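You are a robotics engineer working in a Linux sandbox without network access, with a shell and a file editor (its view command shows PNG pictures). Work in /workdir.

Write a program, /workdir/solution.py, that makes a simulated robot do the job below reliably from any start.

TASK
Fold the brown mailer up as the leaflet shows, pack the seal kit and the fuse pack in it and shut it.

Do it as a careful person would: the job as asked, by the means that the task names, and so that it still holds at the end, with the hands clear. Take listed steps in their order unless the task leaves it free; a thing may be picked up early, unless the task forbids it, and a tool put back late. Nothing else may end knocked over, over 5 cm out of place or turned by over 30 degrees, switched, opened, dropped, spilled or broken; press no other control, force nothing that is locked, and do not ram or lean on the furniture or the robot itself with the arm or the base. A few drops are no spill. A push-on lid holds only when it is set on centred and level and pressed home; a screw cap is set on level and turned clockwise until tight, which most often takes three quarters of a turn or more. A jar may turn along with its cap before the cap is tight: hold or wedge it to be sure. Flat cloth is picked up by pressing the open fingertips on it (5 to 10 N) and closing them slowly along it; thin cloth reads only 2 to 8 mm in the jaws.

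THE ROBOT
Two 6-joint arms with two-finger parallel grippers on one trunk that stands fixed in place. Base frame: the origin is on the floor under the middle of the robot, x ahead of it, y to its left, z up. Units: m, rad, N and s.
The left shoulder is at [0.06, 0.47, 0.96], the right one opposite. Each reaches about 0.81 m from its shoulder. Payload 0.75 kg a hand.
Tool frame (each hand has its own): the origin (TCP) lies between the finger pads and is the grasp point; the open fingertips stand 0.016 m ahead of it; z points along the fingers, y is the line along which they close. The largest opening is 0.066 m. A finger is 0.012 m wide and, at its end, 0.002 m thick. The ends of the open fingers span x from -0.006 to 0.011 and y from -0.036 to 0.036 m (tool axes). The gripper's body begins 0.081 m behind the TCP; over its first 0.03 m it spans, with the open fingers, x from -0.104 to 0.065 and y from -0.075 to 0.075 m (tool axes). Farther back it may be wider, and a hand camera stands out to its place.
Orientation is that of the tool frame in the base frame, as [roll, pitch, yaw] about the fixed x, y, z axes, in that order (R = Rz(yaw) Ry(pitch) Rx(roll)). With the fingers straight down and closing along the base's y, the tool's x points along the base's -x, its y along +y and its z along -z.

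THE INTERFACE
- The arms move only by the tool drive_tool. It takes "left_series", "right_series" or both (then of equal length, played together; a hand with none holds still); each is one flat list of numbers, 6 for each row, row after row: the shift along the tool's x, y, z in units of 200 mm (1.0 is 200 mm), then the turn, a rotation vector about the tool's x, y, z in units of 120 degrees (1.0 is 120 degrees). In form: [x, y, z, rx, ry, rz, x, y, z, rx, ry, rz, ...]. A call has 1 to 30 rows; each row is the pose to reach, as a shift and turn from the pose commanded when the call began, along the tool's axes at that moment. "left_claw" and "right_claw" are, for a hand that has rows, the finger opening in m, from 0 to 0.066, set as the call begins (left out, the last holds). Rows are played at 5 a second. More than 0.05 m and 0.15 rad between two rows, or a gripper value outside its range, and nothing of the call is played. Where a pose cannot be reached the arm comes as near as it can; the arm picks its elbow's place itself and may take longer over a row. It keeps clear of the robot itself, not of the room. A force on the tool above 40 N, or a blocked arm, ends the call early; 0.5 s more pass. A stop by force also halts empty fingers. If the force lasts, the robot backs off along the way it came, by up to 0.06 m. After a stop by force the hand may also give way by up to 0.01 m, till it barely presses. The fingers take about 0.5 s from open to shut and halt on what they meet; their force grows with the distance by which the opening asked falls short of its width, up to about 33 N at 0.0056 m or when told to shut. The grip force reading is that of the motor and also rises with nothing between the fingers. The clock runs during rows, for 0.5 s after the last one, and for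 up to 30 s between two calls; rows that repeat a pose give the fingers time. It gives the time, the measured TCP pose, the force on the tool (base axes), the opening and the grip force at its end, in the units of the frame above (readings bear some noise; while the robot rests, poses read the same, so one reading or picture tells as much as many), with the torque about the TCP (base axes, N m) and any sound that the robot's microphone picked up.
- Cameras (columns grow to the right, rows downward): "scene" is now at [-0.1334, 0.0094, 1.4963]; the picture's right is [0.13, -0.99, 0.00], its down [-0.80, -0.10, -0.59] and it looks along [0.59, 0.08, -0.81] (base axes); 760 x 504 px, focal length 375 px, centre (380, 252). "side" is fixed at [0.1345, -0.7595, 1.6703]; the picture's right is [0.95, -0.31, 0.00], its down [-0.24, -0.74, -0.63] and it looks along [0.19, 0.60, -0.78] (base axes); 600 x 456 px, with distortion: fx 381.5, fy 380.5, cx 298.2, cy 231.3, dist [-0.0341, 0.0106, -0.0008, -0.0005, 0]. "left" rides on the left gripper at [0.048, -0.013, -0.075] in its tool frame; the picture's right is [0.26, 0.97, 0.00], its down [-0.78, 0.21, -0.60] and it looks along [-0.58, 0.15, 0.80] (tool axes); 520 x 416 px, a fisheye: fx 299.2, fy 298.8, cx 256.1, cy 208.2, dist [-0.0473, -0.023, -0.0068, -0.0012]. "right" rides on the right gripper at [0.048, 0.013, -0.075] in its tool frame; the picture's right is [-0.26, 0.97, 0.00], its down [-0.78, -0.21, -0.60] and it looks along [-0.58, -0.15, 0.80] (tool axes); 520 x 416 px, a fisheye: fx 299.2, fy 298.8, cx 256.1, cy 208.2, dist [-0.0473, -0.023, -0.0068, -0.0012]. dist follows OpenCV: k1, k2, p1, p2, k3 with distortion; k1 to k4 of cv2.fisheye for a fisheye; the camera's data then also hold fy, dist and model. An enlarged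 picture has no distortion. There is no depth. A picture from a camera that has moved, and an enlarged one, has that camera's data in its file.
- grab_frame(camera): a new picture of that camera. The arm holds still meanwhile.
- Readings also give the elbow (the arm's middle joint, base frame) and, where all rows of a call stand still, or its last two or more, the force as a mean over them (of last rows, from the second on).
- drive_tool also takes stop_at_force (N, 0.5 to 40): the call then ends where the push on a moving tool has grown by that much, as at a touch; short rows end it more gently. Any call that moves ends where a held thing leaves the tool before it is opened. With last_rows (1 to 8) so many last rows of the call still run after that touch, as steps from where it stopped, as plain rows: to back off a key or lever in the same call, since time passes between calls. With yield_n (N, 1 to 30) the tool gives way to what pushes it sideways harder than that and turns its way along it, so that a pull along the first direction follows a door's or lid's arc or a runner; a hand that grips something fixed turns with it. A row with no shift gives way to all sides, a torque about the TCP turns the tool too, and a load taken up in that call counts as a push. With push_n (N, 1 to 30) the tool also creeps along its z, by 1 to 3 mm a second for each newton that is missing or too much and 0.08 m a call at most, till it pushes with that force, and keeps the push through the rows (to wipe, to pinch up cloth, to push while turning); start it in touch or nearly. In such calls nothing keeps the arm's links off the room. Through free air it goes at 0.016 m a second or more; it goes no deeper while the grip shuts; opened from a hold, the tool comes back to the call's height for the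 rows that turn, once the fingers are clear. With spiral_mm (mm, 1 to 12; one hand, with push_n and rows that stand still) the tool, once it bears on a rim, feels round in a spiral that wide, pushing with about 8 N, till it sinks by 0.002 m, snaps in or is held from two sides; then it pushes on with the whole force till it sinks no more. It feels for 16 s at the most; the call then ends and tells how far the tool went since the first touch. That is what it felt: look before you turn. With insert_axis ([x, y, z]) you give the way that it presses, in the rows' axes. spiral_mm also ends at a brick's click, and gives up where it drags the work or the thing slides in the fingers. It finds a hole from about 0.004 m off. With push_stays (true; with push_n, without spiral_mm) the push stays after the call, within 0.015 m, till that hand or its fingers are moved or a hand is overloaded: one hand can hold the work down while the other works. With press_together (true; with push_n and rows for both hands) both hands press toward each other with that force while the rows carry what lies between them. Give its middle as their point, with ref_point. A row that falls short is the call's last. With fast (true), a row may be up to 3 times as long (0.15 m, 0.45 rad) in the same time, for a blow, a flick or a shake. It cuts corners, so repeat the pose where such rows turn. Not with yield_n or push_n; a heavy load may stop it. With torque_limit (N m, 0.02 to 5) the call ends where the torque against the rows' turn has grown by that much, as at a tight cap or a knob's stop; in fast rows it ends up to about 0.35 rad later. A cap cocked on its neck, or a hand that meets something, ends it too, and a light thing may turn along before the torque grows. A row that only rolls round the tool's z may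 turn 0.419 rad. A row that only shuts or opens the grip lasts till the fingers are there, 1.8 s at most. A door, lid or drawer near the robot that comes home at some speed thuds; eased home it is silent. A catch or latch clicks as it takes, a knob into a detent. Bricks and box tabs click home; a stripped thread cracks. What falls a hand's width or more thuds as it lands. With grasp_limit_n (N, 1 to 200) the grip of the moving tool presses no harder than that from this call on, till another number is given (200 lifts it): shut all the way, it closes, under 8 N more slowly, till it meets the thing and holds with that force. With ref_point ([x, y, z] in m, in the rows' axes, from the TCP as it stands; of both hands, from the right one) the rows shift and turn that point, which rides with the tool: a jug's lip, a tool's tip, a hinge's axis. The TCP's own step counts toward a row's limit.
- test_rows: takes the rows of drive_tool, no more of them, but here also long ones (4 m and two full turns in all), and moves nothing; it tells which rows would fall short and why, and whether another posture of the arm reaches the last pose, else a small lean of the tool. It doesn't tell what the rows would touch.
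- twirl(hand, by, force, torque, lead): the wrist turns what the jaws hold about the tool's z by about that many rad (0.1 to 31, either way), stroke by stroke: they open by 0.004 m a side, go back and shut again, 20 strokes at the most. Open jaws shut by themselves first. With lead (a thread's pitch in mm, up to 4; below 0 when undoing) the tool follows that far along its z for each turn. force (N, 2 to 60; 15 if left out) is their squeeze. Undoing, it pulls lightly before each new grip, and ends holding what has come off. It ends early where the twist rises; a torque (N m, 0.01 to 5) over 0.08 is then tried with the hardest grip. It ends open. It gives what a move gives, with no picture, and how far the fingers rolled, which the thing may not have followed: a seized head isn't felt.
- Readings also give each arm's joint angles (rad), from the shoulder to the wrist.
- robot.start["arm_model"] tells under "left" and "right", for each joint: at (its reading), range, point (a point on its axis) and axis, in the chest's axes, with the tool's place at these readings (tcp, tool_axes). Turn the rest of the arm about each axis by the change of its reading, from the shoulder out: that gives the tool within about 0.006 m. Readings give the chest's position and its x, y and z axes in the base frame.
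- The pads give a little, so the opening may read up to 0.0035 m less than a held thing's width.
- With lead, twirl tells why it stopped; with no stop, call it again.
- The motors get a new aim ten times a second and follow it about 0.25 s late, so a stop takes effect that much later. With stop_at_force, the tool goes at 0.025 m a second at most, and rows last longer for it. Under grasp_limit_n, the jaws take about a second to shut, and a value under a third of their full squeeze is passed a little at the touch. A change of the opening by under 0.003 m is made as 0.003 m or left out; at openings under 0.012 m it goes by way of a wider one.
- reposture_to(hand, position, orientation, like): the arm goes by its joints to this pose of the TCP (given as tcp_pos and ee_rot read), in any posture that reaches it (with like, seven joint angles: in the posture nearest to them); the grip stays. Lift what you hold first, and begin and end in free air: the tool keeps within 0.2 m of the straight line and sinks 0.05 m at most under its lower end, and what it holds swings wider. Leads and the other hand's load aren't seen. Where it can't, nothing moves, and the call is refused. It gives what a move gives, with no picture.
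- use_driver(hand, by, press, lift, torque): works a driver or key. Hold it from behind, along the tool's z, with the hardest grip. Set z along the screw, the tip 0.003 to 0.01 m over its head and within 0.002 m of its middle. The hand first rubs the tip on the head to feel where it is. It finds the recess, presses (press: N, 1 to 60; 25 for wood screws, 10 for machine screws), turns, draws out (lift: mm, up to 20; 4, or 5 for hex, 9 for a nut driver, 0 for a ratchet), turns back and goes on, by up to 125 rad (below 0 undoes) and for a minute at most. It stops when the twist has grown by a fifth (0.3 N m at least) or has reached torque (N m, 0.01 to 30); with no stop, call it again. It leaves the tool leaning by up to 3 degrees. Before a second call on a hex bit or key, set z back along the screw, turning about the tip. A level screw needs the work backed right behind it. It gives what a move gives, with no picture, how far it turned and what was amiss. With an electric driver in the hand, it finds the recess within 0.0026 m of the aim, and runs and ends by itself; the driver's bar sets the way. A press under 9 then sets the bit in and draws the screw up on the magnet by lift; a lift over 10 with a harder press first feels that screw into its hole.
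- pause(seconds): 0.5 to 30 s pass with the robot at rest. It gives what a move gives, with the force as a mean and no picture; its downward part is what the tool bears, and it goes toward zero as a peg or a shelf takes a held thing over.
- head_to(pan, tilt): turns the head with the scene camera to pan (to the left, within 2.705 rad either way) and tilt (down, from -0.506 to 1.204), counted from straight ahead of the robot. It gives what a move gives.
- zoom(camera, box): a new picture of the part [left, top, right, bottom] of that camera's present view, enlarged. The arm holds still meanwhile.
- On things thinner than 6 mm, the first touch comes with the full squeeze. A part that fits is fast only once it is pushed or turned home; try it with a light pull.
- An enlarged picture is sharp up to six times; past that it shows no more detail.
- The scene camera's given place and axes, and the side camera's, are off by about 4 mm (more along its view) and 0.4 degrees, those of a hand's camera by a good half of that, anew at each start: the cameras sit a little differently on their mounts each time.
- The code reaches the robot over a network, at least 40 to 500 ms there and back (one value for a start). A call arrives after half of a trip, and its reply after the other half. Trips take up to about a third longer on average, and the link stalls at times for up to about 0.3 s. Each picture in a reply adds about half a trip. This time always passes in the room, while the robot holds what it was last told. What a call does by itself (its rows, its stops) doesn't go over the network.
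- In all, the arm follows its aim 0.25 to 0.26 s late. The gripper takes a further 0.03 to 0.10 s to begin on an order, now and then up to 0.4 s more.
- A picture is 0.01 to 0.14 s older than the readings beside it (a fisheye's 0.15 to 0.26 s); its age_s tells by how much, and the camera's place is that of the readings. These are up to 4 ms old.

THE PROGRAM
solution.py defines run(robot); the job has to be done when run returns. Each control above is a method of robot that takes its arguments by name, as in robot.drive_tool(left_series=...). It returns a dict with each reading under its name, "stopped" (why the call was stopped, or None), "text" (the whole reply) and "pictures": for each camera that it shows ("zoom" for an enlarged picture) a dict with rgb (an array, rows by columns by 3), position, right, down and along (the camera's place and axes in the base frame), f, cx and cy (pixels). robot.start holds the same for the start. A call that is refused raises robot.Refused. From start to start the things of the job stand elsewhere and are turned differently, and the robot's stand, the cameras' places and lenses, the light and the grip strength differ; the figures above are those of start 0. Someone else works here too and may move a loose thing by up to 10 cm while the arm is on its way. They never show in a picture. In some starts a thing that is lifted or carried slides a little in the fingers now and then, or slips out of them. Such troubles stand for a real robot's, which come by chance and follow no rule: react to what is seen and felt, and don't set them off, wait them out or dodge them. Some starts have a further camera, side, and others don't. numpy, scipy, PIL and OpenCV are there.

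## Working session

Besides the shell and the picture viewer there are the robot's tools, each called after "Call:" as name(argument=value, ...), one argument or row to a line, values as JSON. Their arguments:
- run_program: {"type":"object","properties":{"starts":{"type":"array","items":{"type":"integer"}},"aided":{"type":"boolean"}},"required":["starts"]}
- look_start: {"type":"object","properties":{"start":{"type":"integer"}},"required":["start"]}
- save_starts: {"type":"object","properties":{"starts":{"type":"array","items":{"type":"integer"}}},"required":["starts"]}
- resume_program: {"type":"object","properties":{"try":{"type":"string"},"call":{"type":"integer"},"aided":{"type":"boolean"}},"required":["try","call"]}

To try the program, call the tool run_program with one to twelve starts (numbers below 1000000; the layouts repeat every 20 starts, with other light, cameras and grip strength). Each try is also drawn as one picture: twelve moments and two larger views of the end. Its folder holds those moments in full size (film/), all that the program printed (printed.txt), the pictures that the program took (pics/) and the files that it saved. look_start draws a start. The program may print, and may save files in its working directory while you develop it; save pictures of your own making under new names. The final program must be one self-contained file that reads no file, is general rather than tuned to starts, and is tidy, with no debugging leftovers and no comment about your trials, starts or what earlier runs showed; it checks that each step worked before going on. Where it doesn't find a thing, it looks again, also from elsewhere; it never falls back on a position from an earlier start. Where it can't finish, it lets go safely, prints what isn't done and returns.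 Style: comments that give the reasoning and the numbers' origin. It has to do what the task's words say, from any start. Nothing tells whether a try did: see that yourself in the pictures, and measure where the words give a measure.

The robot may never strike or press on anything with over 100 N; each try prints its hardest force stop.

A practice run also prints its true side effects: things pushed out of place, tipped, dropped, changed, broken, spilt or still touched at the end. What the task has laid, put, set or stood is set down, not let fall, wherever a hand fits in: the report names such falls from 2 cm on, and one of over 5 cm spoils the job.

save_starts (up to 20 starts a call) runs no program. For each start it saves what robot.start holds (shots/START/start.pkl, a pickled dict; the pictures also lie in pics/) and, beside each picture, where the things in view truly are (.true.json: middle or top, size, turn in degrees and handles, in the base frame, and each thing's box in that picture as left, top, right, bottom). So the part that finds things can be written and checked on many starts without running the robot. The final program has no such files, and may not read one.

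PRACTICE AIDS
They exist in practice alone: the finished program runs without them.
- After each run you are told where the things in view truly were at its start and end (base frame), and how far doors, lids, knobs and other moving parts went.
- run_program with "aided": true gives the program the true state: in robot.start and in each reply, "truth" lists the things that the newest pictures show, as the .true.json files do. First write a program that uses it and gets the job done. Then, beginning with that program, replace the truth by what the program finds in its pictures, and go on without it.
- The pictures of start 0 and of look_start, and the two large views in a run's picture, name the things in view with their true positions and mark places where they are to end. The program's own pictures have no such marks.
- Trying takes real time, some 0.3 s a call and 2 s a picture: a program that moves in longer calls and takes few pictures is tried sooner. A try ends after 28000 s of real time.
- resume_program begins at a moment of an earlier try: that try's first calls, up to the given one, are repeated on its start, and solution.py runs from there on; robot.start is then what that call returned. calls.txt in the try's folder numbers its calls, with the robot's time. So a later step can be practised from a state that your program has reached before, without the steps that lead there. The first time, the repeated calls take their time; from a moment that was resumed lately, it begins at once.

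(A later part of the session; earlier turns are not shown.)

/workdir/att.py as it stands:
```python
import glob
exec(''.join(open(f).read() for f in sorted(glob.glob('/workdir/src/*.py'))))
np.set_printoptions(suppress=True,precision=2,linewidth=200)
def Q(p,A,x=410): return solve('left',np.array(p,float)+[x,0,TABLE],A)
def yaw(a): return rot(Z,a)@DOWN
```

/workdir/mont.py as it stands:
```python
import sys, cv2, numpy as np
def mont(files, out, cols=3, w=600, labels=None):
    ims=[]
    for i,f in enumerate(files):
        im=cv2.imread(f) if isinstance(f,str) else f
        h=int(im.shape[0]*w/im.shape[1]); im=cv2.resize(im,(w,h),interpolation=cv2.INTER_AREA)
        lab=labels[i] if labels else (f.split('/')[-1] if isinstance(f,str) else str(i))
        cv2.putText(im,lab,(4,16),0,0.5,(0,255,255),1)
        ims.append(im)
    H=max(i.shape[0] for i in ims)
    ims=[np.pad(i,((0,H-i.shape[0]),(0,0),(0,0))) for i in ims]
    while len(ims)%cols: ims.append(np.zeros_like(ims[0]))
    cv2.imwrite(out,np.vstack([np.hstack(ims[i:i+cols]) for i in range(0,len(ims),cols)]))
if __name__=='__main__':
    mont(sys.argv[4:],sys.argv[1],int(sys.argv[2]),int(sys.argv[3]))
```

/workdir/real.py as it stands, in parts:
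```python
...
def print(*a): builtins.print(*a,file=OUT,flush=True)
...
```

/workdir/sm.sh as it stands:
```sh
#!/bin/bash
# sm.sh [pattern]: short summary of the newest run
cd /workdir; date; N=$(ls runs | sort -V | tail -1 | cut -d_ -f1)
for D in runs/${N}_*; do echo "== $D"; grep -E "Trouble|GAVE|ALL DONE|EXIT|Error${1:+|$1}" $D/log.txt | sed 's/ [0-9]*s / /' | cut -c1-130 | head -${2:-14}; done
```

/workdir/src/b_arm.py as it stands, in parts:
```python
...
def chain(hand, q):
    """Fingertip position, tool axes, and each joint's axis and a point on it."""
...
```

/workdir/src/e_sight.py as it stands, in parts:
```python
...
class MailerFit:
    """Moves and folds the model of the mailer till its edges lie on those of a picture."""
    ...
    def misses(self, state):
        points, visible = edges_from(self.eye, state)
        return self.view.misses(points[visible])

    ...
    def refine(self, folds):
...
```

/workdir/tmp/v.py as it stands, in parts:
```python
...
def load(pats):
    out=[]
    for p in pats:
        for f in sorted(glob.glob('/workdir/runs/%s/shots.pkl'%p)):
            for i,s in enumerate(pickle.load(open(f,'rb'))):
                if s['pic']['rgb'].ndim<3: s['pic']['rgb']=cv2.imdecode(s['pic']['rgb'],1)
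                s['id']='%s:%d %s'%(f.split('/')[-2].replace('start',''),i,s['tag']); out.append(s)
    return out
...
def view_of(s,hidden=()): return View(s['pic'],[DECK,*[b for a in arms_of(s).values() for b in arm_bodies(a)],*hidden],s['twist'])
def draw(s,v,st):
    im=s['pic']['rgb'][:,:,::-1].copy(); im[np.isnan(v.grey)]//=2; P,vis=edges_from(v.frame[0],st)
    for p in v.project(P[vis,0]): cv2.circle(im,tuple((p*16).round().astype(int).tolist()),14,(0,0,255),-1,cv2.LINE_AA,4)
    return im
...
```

Call:
run_program(
  starts=[1,2,5,10,13,15,16,17],
  aided=true,
)

```text
start 1: the program ran to its end; ended at 761 s after 335 calls; force stops 0; side effects: none; picture: runs/080_start1/film.png
truly, at the start (base frame, m): brown mailer middle [0.298, -0.002, 0.741], turned -114.0 degrees; seal kit middle [0.359, 0.281, 0.749], turned -19.0 degrees; brown mailer inside top [0.301, -0.004, 0.743], turned -114.0 degrees; fuse pack middle [0.522, -0.251, 0.749], turned -89.0 degrees; brown mailer left inner wall middle [0.379, 0.18, 0.741], turned to 0.0 degrees (shut 90.0, open 0.0); brown mailer left wall top middle [0.365, 0.148, 0.741], turned to 0.0 degrees (shut 90.0, open 0.0); brown mailer left outer wall middle [0.351, 0.116, 0.741], turned to -0.0 degrees (shut 90.0, open 0.0); brown mailer left front ear middle [0.266, 0.145, 0.741], turned to -0.0 degrees (shut 90.0, open 0.0); brown mailer left back ear middle [0.429, 0.072, 0.741], turned to 0.0 degrees (shut 90.0, open 0.0); brown mailer front wall middle [0.215, 0.034, 0.741], turned to 0.0 degrees (shut 90.0, open 0.0); brown mailer left lid wing middle [0.507, 0.025, 0.741], turned to 0.0 degrees (shut 90.0, open 0.0); brown mailer back wall middle [0.381, -0.039, 0.741], turned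 to -0.0 degrees (shut 90.0, open 0.0); brown mailer lid middle [0.462, -0.075, 0.741], turned to -0.0 degrees (shut 90.0, open 0.0); leaflet middle [0.715, 0.077, 0.873], turned -87.0 degrees; brown mailer right outer wall middle [0.245, -0.121, 0.741], turned to -0.0 degrees (shut 90.0, open 0.0); brown mailer right back ear middle [0.33, -0.149, 0.741], turned to 0.0 degrees (shut 90.0, open 0.0)
truly, at the end (base frame, m): brown mailer middle [0.413, -0.001, 0.741], turned -86.0 degrees; seal kit middle [0.411, 0.002, 0.752], turned -86.0 degrees; brown mailer inside top [0.417, -0.001, 0.743], turned -86.0 degrees; fuse pack middle [0.418, -0.4, 0.749], turned -90.0 degrees
truly, parts that move: brown mailer left inner wall turns from 90 (shut) to 0 (open) degrees: 0 at the start, 0 to 110.6 on the way, 98.1 at the end; brown mailer left wall top turns from 90 (shut) to 0 (open) degrees: 0 at the start, 0 to 99.6 on the way, 81.2 at the end; brown mailer left outer wall turns from 90 (shut) to 0 (open) degrees: -0 at the start, -0 to 99.4 on the way, 89.6 at the end; brown mailer left front ear turns from 90 (shut) to 0 (open) degrees: -0 at the start, -24.6 to 136.6 on the way, 89.5 at the end; brown mailer left back ear turns from 90 (shut) to 0 (open) degrees: 0 at the start, -29.1 to 128.2 on the way, 89.5 at the end; brown mailer front wall turns from 90 (shut) to 0 (open) degrees: 0 at the start, 0 to 147.4 on the way, 89.1 at the end; brown mailer left lid wing turns from 90 (shut) to 0 (open) degrees: 0 at the start, 0 to 91.2 on the way, 89 at the end; brown mailer back wall turns from 90 (shut) to 0 (open) degrees: -0 at the start, -0 to 117.8 on the way, 91.2 at the end

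start 2: the program ran to its end; ended at 708 s after 299 calls; force stops 0; side effects: none; picture: runs/080_start2/film.png
truly, at the start (base frame, m): brown mailer middle [0.313, 0.0, 0.741], turned -109.0 degrees; seal kit middle [0.562, 0.228, 0.749], turned -3.0 degrees; brown mailer inside top [0.317, -0.001, 0.743], turned -109.0 degrees; fuse pack middle [0.493, -0.415, 0.749], turned 44.0 degrees; brown mailer right back ear middle [0.359, -0.144, 0.741], turned to 0.0 degrees (shut 90.0, open 0.0); brown mailer right lid wing middle [0.449, -0.162, 0.741], turned to 0.0 degrees (shut 90.0, open 0.0); brown mailer right wall top middle [0.261, -0.156, 0.741], turned to 0.0 degrees (shut 90.0, open 0.0); brown mailer right inner wall middle [0.25, -0.189, 0.741], turned to 0.0 degrees (shut 90.0, open 0.0); brown mailer right outer wall middle [0.272, -0.123, 0.741], turned to -0.0 degrees (shut 90.0, open 0.0); bolt holder middle [0.25, 0.845, 0.751], turned -90.0 degrees; brown mailer back wall middle [0.399, -0.029, 0.741], turned to -0.0 degrees (shut 90.0, open 0.0); brown mailer lid middle [0.483, -0.058, 0.741], turned to -0.0 degrees (shut 90.0, open 0.0); dipstick stand middle [0.39, 0.918, 0.79], turned -90.0 degrees; brown mailer right front ear middle [0.19, -0.087, 0.741], turned to -0.0 degrees (shut 90.0, open 0.0); brown mailer tuck flap middle [0.564, -0.085, 0.741], turned to -0.0 degrees (shut 90.0, open 0.0); brown mailer front wall middle [0.228, 0.029, 0.741], turned to 0.0 degrees (shut 90.0, open 0.0)
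truly, at the end (base frame, m): brown mailer middle [0.415, -0.002, 0.741], turned -86.0 degrees; seal kit middle [0.413, -0.002, 0.752], turned 94.0 degrees; brown mailer inside top [0.419, -0.002, 0.743], turned -86.0 degrees; fuse pack middle [0.493, -0.415, 0.749], turned 44.0 degrees; bolt holder middle [0.25, 0.845, 0.751], turned -90.0 degrees
truly, parts that move: brown mailer right back ear turns from 90 (shut) to 0 (open) degrees: 0 at the start, -28.3 to 156.6 on the way, 89.5 at the end; brown mailer right lid wing turns from 90 (shut) to 0 (open) degrees: 0 at the start, 0 to 94.4 on the way, 89 at the end; brown mailer right wall top turns from 90 (shut) to 0 (open) degrees: 0 at the start, -0.3 to 99.2 on the way, 80.2 at the end; brown mailer right inner wall turns from 90 (shut) to 0 (open) degrees: 0 at the start, -0.1 to 111.3 on the way, 99.1 at the end; brown mailer right outer wall turns from 90 (shut) to 0 (open) degrees: -0 at the start, -0 to 90.5 on the way, 89.6 at the end; brown mailer back wall turns from 90 (shut) to 0 (open) degrees: -0 at the start, -0 to 117.6 on the way, 91.2 at the end; brown mailer lid turns from 90 (shut) to 0 (open) degrees: -0 at the start, -40.4 to 89.4 on the way, 89.4 at the end; brown mailer right front ear turns from 90 (shut) to 0 (open) degrees: -0 at the start, -25.1 to 172 on the way, 89.6 at the end

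start 5: the program ran to its end; ended at 707 s after 302 calls; force stops 0; side effects: none; picture: runs/080_start5/film.png
truly, at the start (base frame, m): brown mailer middle [0.34, -0.038, 0.741], turned -109.0 degrees; seal kit middle [0.382, 0.306, 0.749], turned -161.0 degrees; brown mailer inside top [0.344, -0.039, 0.743], turned -109.0 degrees; fuse pack middle [0.386, -0.385, 0.749], turned 60.0 degrees; brown mailer right back ear middle [0.386, -0.181, 0.741], turned to 0.0 degrees (shut 90.0, open 0.0); brown mailer right wall top middle [0.288, -0.194, 0.741], turned to 0.0 degrees (shut 90.0, open 0.0); brown mailer right inner wall middle [0.277, -0.227, 0.741], turned to 0.0 degrees (shut 90.0, open 0.0); brown mailer right outer wall middle [0.299, -0.161, 0.741], turned to -0.0 degrees (shut 90.0, open 0.0); brown mailer right lid wing middle [0.476, -0.2, 0.741], turned to 0.0 degrees (shut 90.0, open 0.0); brown mailer left front ear middle [0.294, 0.105, 0.741], turned to -0.0 degrees (shut 90.0, open 0.0); brown mailer front wall middle [0.255, -0.009, 0.741], turned to 0.0 degrees (shut 90.0, open 0.0); brown mailer right front ear middle [0.217, -0.125, 0.741], turned to -0.0 degrees (shut 90.0, open 0.0); brown mailer back wall middle [0.426, -0.067, 0.741], turned to -0.0 degrees (shut 90.0, open 0.0); brown mailer left outer wall middle [0.382, 0.085, 0.741], turned to -0.0 degrees (shut 90.0, open 0.0); brown mailer lid middle [0.511, -0.095, 0.741], turned to -0.0 degrees (shut 90.0, open 0.0); brown mailer left wall top middle [0.393, 0.118, 0.741], turned to 0.0 degrees (shut 90.0, open 0.0)
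truly, at the end (base frame, m): brown mailer middle [0.411, 0.0, 0.741], turned -86.0 degrees; seal kit middle [0.409, 0.002, 0.752], turned -87.0 degrees; brown mailer inside top [0.415, 0.0, 0.743], turned -86.0 degrees; fuse pack middle [0.386, -0.385, 0.749], turned 60.0 degrees
truly, parts that move: brown mailer right back ear turns from 90 (shut) to 0 (open) degrees: 0 at the start, -27.8 to 155.9 on the way, 89.5 at the end; brown mailer right wall top turns from 90 (shut) to 0 (open) degrees: 0 at the start, -1.3 to 99.3 on the way, 79.9 at the end; brown mailer right inner wall turns from 90 (shut) to 0 (open) degrees: 0 at the start, 0 to 110 on the way, 99.3 at the end; brown mailer right outer wall turns from 90 (shut) to 0 (open) degrees: -0 at the start, -0 to 90.5 on the way, 89.6 at the end; brown mailer right lid wing turns from 90 (shut) to 0 (open) degrees: 0 at the start, 0 to 93.2 on the way, 89 at the end; brown mailer left front ear turns from 90 (shut) to 0 (open) degrees: -0 at the start, -24.3 to 140.8 on the way, 89.5 at the end; brown mailer front wall turns from 90 (shut) to 0 (open) degrees: 0 at the start, 0 to 147.6 on the way, 89.2 at the end; brown mailer right front ear turns from 90 (shut) to 0 (open) degrees: -0 at the start, -25.3 to 172 on the way, 89.6 at the end

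start 10: the program ran to its end; ended at 767 s after 345 calls; force stops 0; side effects: none; picture: runs/080_start10/film.png
truly, at the start (base frame, m): brown mailer middle [0.287, -0.03, 0.741], turned -86.0 degrees; seal kit middle [0.477, 0.238, 0.749], turned -106.0 degrees; brown mailer inside top [0.291, -0.03, 0.743], turned -86.0 degrees; fuse pack middle [0.519, -0.291, 0.749], turned 26.0 degrees; brown mailer left wall top middle [0.274, 0.134, 0.741], turned to 0.0 degrees (shut 90.0, open 0.0); brown mailer left back ear middle [0.366, 0.098, 0.741], turned to 0.0 degrees (shut 90.0, open 0.0); brown mailer left inner wall middle [0.271, 0.169, 0.741], turned to 0.0 degrees (shut 90.0, open 0.0); brown mailer left outer wall middle [0.277, 0.1, 0.741], turned to -0.0 degrees (shut 90.0, open 0.0); brown mailer left lid wing middle [0.458, 0.094, 0.741], turned to 0.0 degrees (shut 90.0, open 0.0); brown mailer left front ear middle [0.188, 0.084, 0.741], turned to -0.0 degrees (shut 90.0, open 0.0); brown mailer back wall middle [0.377, -0.023, 0.741], turned to -0.0 degrees (shut 90.0, open 0.0); brown mailer right back ear middle [0.385, -0.144, 0.741], turned to 0.0 degrees (shut 90.0, open 0.0); brown mailer right wall top middle [0.299, -0.194, 0.741], turned to 0.0 degrees (shut 90.0, open 0.0); brown mailer right inner wall middle [0.302, -0.229, 0.741], turned to 0.0 degrees (shut 90.0, open 0.0); brown mailer right outer wall middle [0.297, -0.16, 0.741], turned to -0.0 degrees (shut 90.0, open 0.0); brown mailer lid middle [0.466, -0.016, 0.741], turned to -0.0 degrees (shut 90.0, open 0.0)
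truly, at the end (base frame, m): brown mailer middle [0.426, 0.008, 0.741], turned -89.0 degrees; seal kit middle [0.424, 0.011, 0.752], turned -90.0 degrees; brown mailer inside top [0.43, 0.008, 0.743], turned -89.0 degrees; fuse pack middle [0.419, -0.398, 0.749], turned 90.0 degrees
truly, parts that move: brown mailer left wall top turns from 90 (shut) to 0 (open) degrees: 0 at the start, 0 to 98.3 on the way, 79.9 at the end; brown mailer left back ear turns from 90 (shut) to 0 (open) degrees: 0 at the start, -27.8 to 126 on the way, 89.5 at the end; brown mailer left inner wall turns from 90 (shut) to 0 (open) degrees: 0 at the start, 0 to 110.8 on the way, 99.3 at the end; brown mailer left outer wall turns from 90 (shut) to 0 (open) degrees: -0 at the start, -0 to 99.7 on the way, 89.6 at the end; brown mailer left lid wing turns from 90 (shut) to 0 (open) degrees: 0 at the start, 0 to 93.8 on the way, 89.1 at the end; brown mailer left front ear turns from 90 (shut) to 0 (open) degrees: -0 at the start, -24.1 to 139.9 on the way, 89.5 at the end; brown mailer back wall turns from 90 (shut) to 0 (open) degrees: -0 at the start, -0 to 117.6 on the way, 91.2 at the end; brown mailer right back ear turns from 90 (shut) to 0 (open) degrees: 0 at the start, -28.1 to 151.6 on the way, 89.5 at the end

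start 13: the program ran to its end; ended at 724 s after 302 calls; force stops 0; side effects: none; picture: runs/080_start13/film.png
truly, at the start (base frame, m): brown mailer middle [0.322, -0.071, 0.741], turned -114.0 degrees; seal kit middle [0.513, 0.271, 0.749], turned 22.0 degrees; brown mailer inside top [0.326, -0.072, 0.743], turned -114.0 degrees; fuse pack middle [0.477, -0.379, 0.749], turned 128.0 degrees; brown mailer left outer wall middle [0.375, 0.049, 0.741], turned to -0.0 degrees (shut 90.0, open 0.0); brown mailer left wall top middle [0.389, 0.08, 0.741], turned to 0.0 degrees (shut 90.0, open 0.0); brown mailer left front ear middle [0.289, 0.076, 0.741], turned to -0.0 degrees (shut 90.0, open 0.0); brown mailer left inner wall middle [0.402, 0.112, 0.741], turned to 0.0 degrees (shut 90.0, open 0.0); brown mailer left back ear middle [0.453, 0.005, 0.741], turned to 0.0 degrees (shut 90.0, open 0.0); brown mailer right back ear middle [0.355, -0.217, 0.741], turned to 0.0 degrees (shut 90.0, open 0.0); brown mailer front wall middle [0.24, -0.034, 0.741], turned to 0.0 degrees (shut 90.0, open 0.0); brown mailer right wall top middle [0.256, -0.221, 0.741], turned to 0.0 degrees (shut 90.0, open 0.0); brown mailer right outer wall middle [0.27, -0.19, 0.741], turned to -0.0 degrees (shut 90.0, open 0.0); brown mailer right inner wall middle [0.242, -0.253, 0.741], turned to 0.0 degrees (shut 90.0, open 0.0); brown mailer right lid wing middle [0.443, -0.244, 0.741], turned to 0.0 degrees (shut 90.0, open 0.0); brown mailer back wall middle [0.405, -0.107, 0.741], turned to -0.0 degrees (shut 90.0, open 0.0)
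truly, at the end (base frame, m): brown mailer middle [0.405, -0.003, 0.741], turned -84.0 degrees; seal kit middle [0.403, 0.0, 0.752], turned 95.0 degrees; brown mailer inside top [0.409, -0.003, 0.743], turned -84.0 degrees; fuse pack middle [0.477, -0.379, 0.749], turned 128.0 degrees; bolt holder middle [0.3, 0.895, 0.751], turned -90.0 degrees
truly, parts that move: brown mailer left outer wall turns from 90 (shut) to 0 (open) degrees: -0 at the start, -0 to 98.9 on the way, 89.6 at the end; brown mailer left wall top turns from 90 (shut) to 0 (open) degrees: 0 at the start, 0 to 99.5 on the way, 80.9 at the end; brown mailer left front ear turns from 90 (shut) to 0 (open) degrees: -0 at the start, -24.3 to 139.8 on the way, 89.5 at the end; brown mailer left inner wall turns from 90 (shut) to 0 (open) degrees: 0 at the start, 0 to 111.3 on the way, 98.3 at the end; brown mailer left back ear turns from 90 (shut) to 0 (open) degrees: 0 at the start, -28.8 to 126.4 on the way, 89.5 at the end; brown mailer right back ear turns from 90 (shut) to 0 (open) degrees: 0 at the start, -29.1 to 153.1 on the way, 89.5 at the end; brown mailer front wall turns from 90 (shut) to 0 (open) degrees: 0 at the start, 0 to 147.5 on the way, 89.1 at the end; brown mailer right wall top turns from 90 (shut) to 0 (open) degrees: 0 at the start, -1.1 to 99.2 on the way, 80.6 at the end

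start 15: the program ran to its end; ended at 882 s after 332 calls; force stops 0; side effects: none; picture: runs/080_start15/film.png
truly, at the start (base frame, m): brown mailer middle [0.281, 0.03, 0.741], turned -123.0 degrees; seal kit middle [0.475, 0.332, 0.749], turned 13.0 degrees; brown mailer inside top [0.284, 0.028, 0.743], turned -123.0 degrees; fuse pack middle [0.377, -0.275, 0.749], turned 151.0 degrees; brown mailer back wall middle [0.357, -0.019, 0.741], turned to -0.0 degrees (shut 90.0, open 0.0); brown mailer right back ear middle [0.29, -0.12, 0.741], turned to 0.0 degrees (shut 90.0, open 0.0); brown mailer right lid wing middle [0.373, -0.16, 0.741], turned to 0.0 degrees (shut 90.0, open 0.0); brown mailer lid middle [0.432, -0.067, 0.741], turned to -0.0 degrees (shut 90.0, open 0.0); brown mailer right outer wall middle [0.21, -0.079, 0.741], turned to -0.0 degrees (shut 90.0, open 0.0); brown mailer right wall top middle [0.192, -0.109, 0.741], turned to 0.0 degrees (shut 90.0, open 0.0); brown mailer tuck flap middle [0.503, -0.113, 0.741], turned to -0.0 degrees (shut 90.0, open 0.0); brown mailer right inner wall middle [0.173, -0.137, 0.741], turned to 0.0 degrees (shut 90.0, open 0.0); brown mailer left back ear middle [0.422, 0.084, 0.741], turned to 0.0 degrees (shut 90.0, open 0.0); brown mailer left lid wing middle [0.492, 0.025, 0.741], turned to 0.0 degrees (shut 90.0, open 0.0); brown mailer left front ear middle [0.272, 0.18, 0.741], turned to -0.0 degrees (shut 90.0, open 0.0); brown mailer right front ear middle [0.14, -0.023, 0.741], turned to -0.0 degrees (shut 90.0, open 0.0)
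truly, at the end (base frame, m): brown mailer middle [0.417, 0.004, 0.741], turned -87.0 degrees; seal kit middle [0.414, 0.006, 0.752], turned 92.0 degrees; brown mailer inside top [0.421, 0.004, 0.743], turned -87.0 degrees; fuse pack middle [0.422, -0.398, 0.749], turned 89.0 degrees
truly, parts that move: brown mailer back wall turns from 90 (shut) to 0 (open) degrees: -0 at the start, -0 to 116.6 on the way, 91.2 at the end; brown mailer right back ear turns from 90 (shut) to 0 (open) degrees: 0 at the start, -28.1 to 155.4 on the way, 89.5 at the end; brown mailer right lid wing turns from 90 (shut) to 0 (open) degrees: 0 at the start, 0 to 93.1 on the way, 89 at the end; brown mailer lid turns from 90 (shut) to 0 (open) degrees: -0 at the start, -33.1 to 89 on the way, 89 at the end; brown mailer right outer wall turns from 90 (shut) to 0 (open) degrees: -0 at the start, -0 to 90.4 on the way, 89.6 at the end; brown mailer right wall top turns from 90 (shut) to 0 (open) degrees: 0 at the start, 0 to 99.1 on the way, 80.1 at the end; brown mailer tuck flap turns from 90 (shut) to 0 (open) degrees: -0 at the start, -0 to 122.8 on the way, 90.7 at the end; brown mailer right inner wall turns from 90 (shut) to 0 (open) degrees: 0 at the start, 0 to 111.2 on the way, 99.2 at the end

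start 16: the program ran to its end; ended at 813 s after 313 calls; force stops 0; side effects: none; picture: runs/080_start16/film.png
truly, at the start (base frame, m): brown mailer middle [0.274, 0.038, 0.741], turned -92.0 degrees; seal kit middle [0.419, 0.271, 0.749], turned -175.0 degrees; brown mailer inside top [0.278, 0.038, 0.743], turned -92.0 degrees; fuse pack middle [0.56, -0.213, 0.749], turned 98.0 degrees; brown mailer right back ear middle [0.358, -0.087, 0.741], turned to 0.0 degrees (shut 90.0, open 0.0); brown mailer right wall top middle [0.267, -0.127, 0.741], turned to 0.0 degrees (shut 90.0, open 0.0); brown mailer right inner wall middle [0.266, -0.161, 0.741], turned to 0.0 degrees (shut 90.0, open 0.0); brown mailer right outer wall middle [0.269, -0.092, 0.741], turned to -0.0 degrees (shut 90.0, open 0.0); brown mailer left back ear middle [0.368, 0.155, 0.741], turned to 0.0 degrees (shut 90.0, open 0.0); brown mailer left lid wing middle [0.458, 0.141, 0.741], turned to 0.0 degrees (shut 90.0, open 0.0); brown mailer right lid wing middle [0.449, -0.08, 0.741], turned to 0.0 degrees (shut 90.0, open 0.0); brown mailer left inner wall middle [0.282, 0.237, 0.741], turned to 0.0 degrees (shut 90.0, open 0.0); brown mailer right front ear middle [0.18, -0.08, 0.741], turned to -0.0 degrees (shut 90.0, open 0.0); brown mailer left wall top middle [0.28, 0.203, 0.741], turned to 0.0 degrees (shut 90.0, open 0.0); brown mailer back wall middle [0.364, 0.034, 0.741], turned to -0.0 degrees (shut 90.0, open 0.0); brown mailer left outer wall middle [0.279, 0.168, 0.741], turned to -0.0 degrees (shut 90.0, open 0.0)
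truly, at the end (base frame, m): brown mailer middle [0.411, -0.002, 0.741], turned -86.0 degrees; seal kit middle [0.408, 0.0, 0.752], turned -87.0 degrees; brown mailer inside top [0.415, -0.001, 0.743], turned -86.0 degrees; fuse pack middle [0.419, -0.399, 0.749], turned 90.0 degrees
truly, parts that move: brown mailer right back ear turns from 90 (shut) to 0 (open) degrees: 0 at the start, -28.8 to 150.5 on the way, 89.5 at the end; brown mailer right wall top turns from 90 (shut) to 0 (open) degrees: 0 at the start, -0.3 to 99.3 on the way, 80.7 at the end; brown mailer right inner wall turns from 90 (shut) to 0 (open) degrees: 0 at the start, -0.1 to 111.2 on the way, 98.5 at the end; brown mailer right outer wall turns from 90 (shut) to 0 (open) degrees: -0 at the start, -0 to 90.4 on the way, 89.6 at the end; brown mailer left back ear turns from 90 (shut) to 0 (open) degrees: 0 at the start, -28.9 to 126.7 on the way, 89.5 at the end; brown mailer left lid wing turns from 90 (shut) to 0 (open) degrees: 0 at the start, 0 to 91.7 on the way, 89 at the end; brown mailer right lid wing turns from 90 (shut) to 0 (open) degrees: 0 at the start, 0 to 94 on the way, 89 at the end; brown mailer left inner wall turns from 90 (shut) to 0 (open) degrees: 0 at the start, 0 to 110.6 on the way, 98.8 at the end

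start 17: the program ran to its end; ended at 681 s after 299 calls; force stops 0; side effects: none; picture: runs/080_start17/film.png
truly, at the start (base frame, m): brown mailer middle [0.266, -0.059, 0.741], turned -89.0 degrees; seal kit middle [0.507, 0.209, 0.749], turned -45.0 degrees; brown mailer inside top [0.27, -0.059, 0.743], turned -89.0 degrees; fuse pack middle [0.466, -0.397, 0.749], turned -132.0 degrees; brown mailer right back ear middle [0.358, -0.178, 0.741], turned to 0.0 degrees (shut 90.0, open 0.0); brown mailer right lid wing middle [0.449, -0.165, 0.741], turned to 0.0 degrees (shut 90.0, open 0.0); brown mailer right wall top middle [0.27, -0.224, 0.741], turned to 0.0 degrees (shut 90.0, open 0.0); brown mailer right inner wall middle [0.271, -0.258, 0.741], turned to 0.0 degrees (shut 90.0, open 0.0); brown mailer right outer wall middle [0.27, -0.189, 0.741], turned to -0.0 degrees (shut 90.0, open 0.0); brown mailer left back ear middle [0.352, 0.065, 0.741], turned to 0.0 degrees (shut 90.0, open 0.0); brown mailer left outer wall middle [0.263, 0.071, 0.741], turned to -0.0 degrees (shut 90.0, open 0.0); brown mailer left wall top middle [0.262, 0.106, 0.741], turned to 0.0 degrees (shut 90.0, open 0.0); brown mailer left inner wall middle [0.261, 0.14, 0.741], turned to 0.0 degrees (shut 90.0, open 0.0); brown mailer left lid wing middle [0.443, 0.056, 0.741], turned to 0.0 degrees (shut 90.0, open 0.0); brown mailer back wall middle [0.357, -0.057, 0.741], turned to -0.0 degrees (shut 90.0, open 0.0); brown mailer lid middle [0.446, -0.054, 0.741], turned to -0.0 degrees (shut 90.0, open 0.0)
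truly, at the end (base frame, m): brown mailer middle [0.413, 0.002, 0.741], turned -87.0 degrees; seal kit middle [0.408, 0.005, 0.752], turned -87.0 degrees; brown mailer inside top [0.417, 0.002, 0.743], turned -87.0 degrees; fuse pack middle [0.466, -0.397, 0.749], turned -132.0 degrees; bolt holder middle [0.25, 0.895, 0.751], turned -90.0 degrees
truly, parts that move: brown mailer right back ear turns from 90 (shut) to 0 (open) degrees: 0 at the start, -27.5 to 156.1 on the way, 89.5 at the end; brown mailer right lid wing turns from 90 (shut) to 0 (open) degrees: 0 at the start, 0 to 91.7 on the way, 89 at the end; brown mailer right wall top turns from 90 (shut) to 0 (open) degrees: 0 at the start, -0.2 to 99.2 on the way, 80.3 at the end; brown mailer right inner wall turns from 90 (shut) to 0 (open) degrees: 0 at the start, -0.2 to 110.3 on the way, 98.9 at the end; brown mailer right outer wall turns from 90 (shut) to 0 (open) degrees: -0 at the start, -0 to 90.5 on the way, 89.6 at the end; brown mailer left back ear turns from 90 (shut) to 0 (open) degrees: 0 at the start, -28.8 to 128.6 on the way, 89.5 at the end; brown mailer left outer wall turns from 90 (shut) to 0 (open) degrees: -0 at the start, -0 to 97.4 on the way, 89.6 at the end; brown mailer left wall top turns from 90 (shut) to 0 (open) degrees: 0 at the start, 0 to 99.1 on the way, 80.3 at the end
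```

```bash
cd /workdir && ./sm.sh "lifted.*back"
```

```text
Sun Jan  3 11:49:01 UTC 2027
== runs/080_start1
112 lifted 301 2 -0.9 | back=91 lid=-46 lbe=-5  w 2 0 e 2 4
Trouble: the jaws missed the seal kit
ALL DONE
== runs/080_start10
113 lifted 301 -2 0.3 | back=90 lid=-45 lbe=-3  w 3 0 e 2 5
Trouble: the jaws missed the back wall
ALL DONE
== runs/080_start13
98 lifted 295 0 1.5 | back=92 lid=-48 lbe=-5  w 2 0 e 4 6
ALL DONE
== runs/080_start15
112 lifted 304 3 2.0 | back=84 lid=-33 lbe=-0  w 4 0 e 7 5
Trouble: the jaws missed the ear
ALL DONE
== runs/080_start16
112 lifted 301 1 0.6 | back=91 lid=-45 lbe=-5  w 2 0 e 2 5
ALL DONE
== runs/080_start17
98 lifted 298 -2 2.0 | back=88 lid=-42 lbe=-3  w 3 0 e 6 3
ALL DONE
== runs/080_start2
98 lifted 301 0 1.8 | back=88 lid=-40 lbe=-4  w 3 0 e 5 5
ALL DONE
== runs/080_start5
98 lifted 299 4 2.6 | back=90 lid=-44 lbe=-6  w 2 0 e 5 3
ALL DONE
```

```bash
cd /workdir && f(){ grep -B$2 -A$3 Trouble runs/080_start$1/log.txt | sed 's/ [0-9]*s / /' | cut -c1-140; echo; }; f 1 3 4; f 10 5 14; f 15 5 6; grep -h "see seal" runs/080*/log.txt | head
```

```text
# 260 pack the seal kit
262 is_packed 421 -3 -0.3 |   w 0 66 e 2 2 q0.95
270 gripped 421 -3 -0.3 |   w 0 66 e 3 2
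Trouble: the jaws missed the seal kit
281 is_packed 421 -3 -0.3 |   w 0 66 e 3 3 q0.96
289 gripped 421 -3 -0.3 |   w 51 66 e 1 3
292 set 421 -3 -0.3 |   w 51 66 e 3 3
296 is_packed 420 -3 0.0 |   w 60 66 e 3 3 q0.96

176   met [-1.6 -1.4  0. ] 415 -3 -0.6 |   w 66 0 e 2 5
178 pried 415 -3 -0.6 | lt=3 li=9  w 66 0 e 2 4
183 lift_side 415 -3 -0.6 | lbe=68 lo=47  w 40 0 e 2 4 q0.97
187 held [-4.2 71.5 72.5] 415 -3 -0.6 | front=70 back=66 lfe=112 lbe=112 lo=96 lt=50 li=24  w 40 0 e 6 4
191 pulled 414 -4 -1.2 | front=88 lfe=90 lbe=99 lo=90 lt=53 li=28  w 40 2 e 6 2
Trouble: the jaws missed the back wall
208 is_locked 420 -1 -2.3 | back=76 lfe=84 lbe=74 lo=47 lt=29 li=14 rbe=-13  w 62 24 e 2 3 q0.94 li~42(14) lfe~79(84)
215 held [-4.3 75.3 67.4] 420 -1 -2.3 | front=86 back=72 lfe=89 lbe=88 lo=86 lt=51 li=52  w 40 0 e 1 4
219 pulled 420 -1 -2.5 | front=89  w 40 2 e 1 3
225 pulled 420 -1 -2.5 | lt=53  w 40 2 e 1 2
227 down [-3.3 86.9 60.8] 420 -1 -2.6 | lo=88 lt=94 li=33  w 34 2 e 4 3
229 bent [-3.2 86.1 59.3] 420 -1 -2.6 | lt=98 li=32  w 35 2 e 3 3
230 over [-9.2 70.2 48. ] 419 -1 -2.0 | lt=89 li=46  w 32 2 e 1 3
234 low 419 0 -1.5 | back=90 lt=98 li=62 rbe=-10  w 32 30 e 4 1
235 pinched 421 -7 -2.4 | lbe=90 lo=90 lt=69 li=111  w 11 30 e 5 1
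  > 237 heard click, click
238 dragged 421 -6 -2.3 | lt=80 li=101  w 12 30 e 7 1
242 is_locked 421 -6 -2.3 |   w 66 30 e 2 2 q0.96
# 242 fold the right ears and side wall
244 is_locked 421 -6 -2.3 |   w 66 30 e 2 2 q0.96

133   z 0.1 414 0 -0.6 |   w 66 0 e 2 6
134   met [-1.7 -0.8 -0. ] 414 0 -0.6 |   w 66 0 e 2 6
136 pried 414 0 -0.6 | lfe=26  w 66 0 e 1 6
143 lifted 414 0 -0.6 | front=94 lfe=-5  w 2 0 e 3 6
146 is_raised 416 -1 -0.5 | front=80 lfe=-0 tilt 2 w 2 0 e 2 2 q0.93 front~41(80)
Trouble: the jaws missed the ear
160 is_raised 411 -3 -2.0 | front=52 back=76 lid=-14 lfe=11 rfe=11  w 25 24 e 2 2 q0.94 lfe~3(11) rfe~5(11)
162 both 411 -3 -2.0 | front=57  w 3 3 e 1 3
163 carried 413 1 -0.3 | front=82 lfe=-1 rfe=-0  w 2 2 e 3 3
165 pushed 414 2 -0.5 | front=147 lfe=-24 rfe=-23  w 3 4 e 4 8
166 over 414 2 -0.5 |   w 3 3 e 4 7
172 is_raised 416 2 -0.3 | front=82 lfe=-2 rfe=-5  w 24 24 e 2 3 q0.96
```

```bash
cd /workdir && for s in 1 2 5 13 15 16 17; do grep -m1 -A2 "held \[" runs/080_start$s/log.txt | sed 's/^[0-9]* [0-9]*s //; s/ 4[0-9][0-9] [-0-9]* [-0-9.]* |//' | tr '\n' ' ' | cut -c1-230; echo; done; cd tmp; python - <<'EOF'
from v import *
S=load(['080_start1'])
print([(s['n'],s['items']['seal kit'].round().tolist()) for s in S if 262<s['n']<290 and 'carton' in s['tag']])
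L=pickle.load(open('/workdir/runs/080_start1/log.pkl','rb'))
for n in range(266,273): z=pickle.loads(L[n]); print(n,z[5]['seal kit']['centre'],z[5]['seal kit']['yaw'],chain('left',z[1]['left']['reading'])[0].round())
L=pickle.load(open('/workdir/runs/080_start10/log.pkl','rb'))
for n in range(194,199): z=pickle.loads(L[n]); print(n,z[1]['right']['width'],z[3]['state']['back'],z[3]['state']['right back ear'],z[5]['back wall']['now'],z[5]['right back ear']['now'])
s=[s for s in load(['080_start15']) if s['n']==146][0]; v=view_of(s); e,loose=s['args']; f=MailerFit(v,s['state']); f.refine([])
for a in range(20,100,5):
    d,l=f.misses(dict(f.state,front=a)); print(a,'%.0f'%(l@(np.exp(-d/3)-.45)),end='; ')
mont([draw(s,v,dict(f.state,front=a))[250:480,190:570].copy() for a in(41,82)],'/workdir/tmp/a.png',2,760,['']*2)
EOF
```

```text
held [-3.1 72.2 73.3] front=70 back=67 lfe=112 lbe=112 lo=96 lt=51 li=22  w 40 0 e 7 4 pulled front=88 lfe=90 lbe=99 lo=90 lt=54 li=25  w 40 2 e 8 1 pulled front=91 lbe=90 li=23  w 40 2 e 8 3 

held [-4.7 71.5 70. ] back=69 lfe=103 lbe=103 lo=93 lt=50 li=37  w 40 0 e 5 4 pulled front=90 lfe=90 lbe=99 lo=90 lt=53  w 40 2 e 3 1 pulled lbe=90 li=35 rbe=-13  w 40 2 e 3 4 

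held [-5.1 71.7 72.2] front=70 back=67 lfe=109 lbe=109 lo=95 lt=51 li=27  w 40 0 e 6 4 pulled front=89 lfe=90 lbe=99 lo=90 li=33  w 40 2 e 5 1 pulled lbe=90 lt=54 li=31 rbe=-12  w 40 2 e 5 3 

held [-3.6 72.8 72.6] front=70 back=67 lfe=110 lbe=110 lo=95 lt=52 li=22  w 40 0 e 6 4 pulled front=89 lfe=90 lbe=100 lo=90 lt=54 li=25  w 40 2 e 7 2 pulled front=90 lbe=90 lt=56 li=22 rbe=-11  w 40 2 e 7 3 

held [-4.2 72.  71.6] lfe=105 lbe=106 lo=94 lt=51 li=30  w 40 0 e 5 4 pulled front=89 back=68 lfe=90 lbe=99 lo=90 lt=53 li=32  w 40 3 e 5 1 pulled front=92 lbe=90 li=31 rbe=-12  w 40 2 e 5 4 

held [-4.4 72.6 71.8] front=70 back=67 lfe=111 lbe=112 lo=96 lt=48 li=32  w 40 0 e 5 3 pulled front=89 lfe=90 lbe=99 lo=90 lt=51 li=35  w 40 2 e 6 2 pulled front=91 lbe=90 rbe=-12  w 40 2 e 6 3 

held [-3.8 73.6 71.9] lfe=103 lbe=104 lo=93 lt=48 li=35  w 40 0 e 5 4 pulled front=90 lfe=90 lbe=99 lo=90 lt=52  w 40 2 e 4 2 pulled front=92 lbe=90 rbe=-12  w 40 2 e 4 2 

[(263, [421.0, 393.0, -90.0]), (265, [421.0, 393.0, -90.0]), (268, [421.0, 393.0, -90.0]), (282, [506.0, 427.0, -86.0]), (284, [506.0, 427.0, -86.0]), (287, [506.0, 427.0, -86.0])]
266 [0.424, 0.393, 0.749] -90.0 [427. 388. 849.]
267 [0.424, 0.393, 0.749] -90.0 [427. 388. 849.]
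268 [0.424, 0.393, 0.749] -90.0 [427. 388. 849.]
269 [0.509, 0.426, 0.749] -86.0 [426. 388. 747.]
270 [0.509, 0.426, 0.749] -86.0 [424. 388. 746.]
271 [0.509, 0.426, 0.749] -86.0 [424. 389. 745.]
272 [0.509, 0.426, 0.749] -86.0 [421. 392. 798.]
194 30.4 68.96242423151067 -10.497010831162905 65.2 -10.1
195 30.4 68.96242423151067 -10.497010831162905 65.2 -10.1
196 5.0 68.96242423151067 -10.497010831162905 65.5 -10.2
197 3.3 68.96242423151067 -10.497010831162905 65.5 -15.7
198 3.3 68.96242423151067 -10.497010831162905 65.5 -15.6
20 70; 25 70; 30 72; 35 85; 40 118; 45 83; 50 118; 55 122; 60 117; 65 89; 70 87; 75 91; 80 111; 85 135; 90 100; 95 91; 
```

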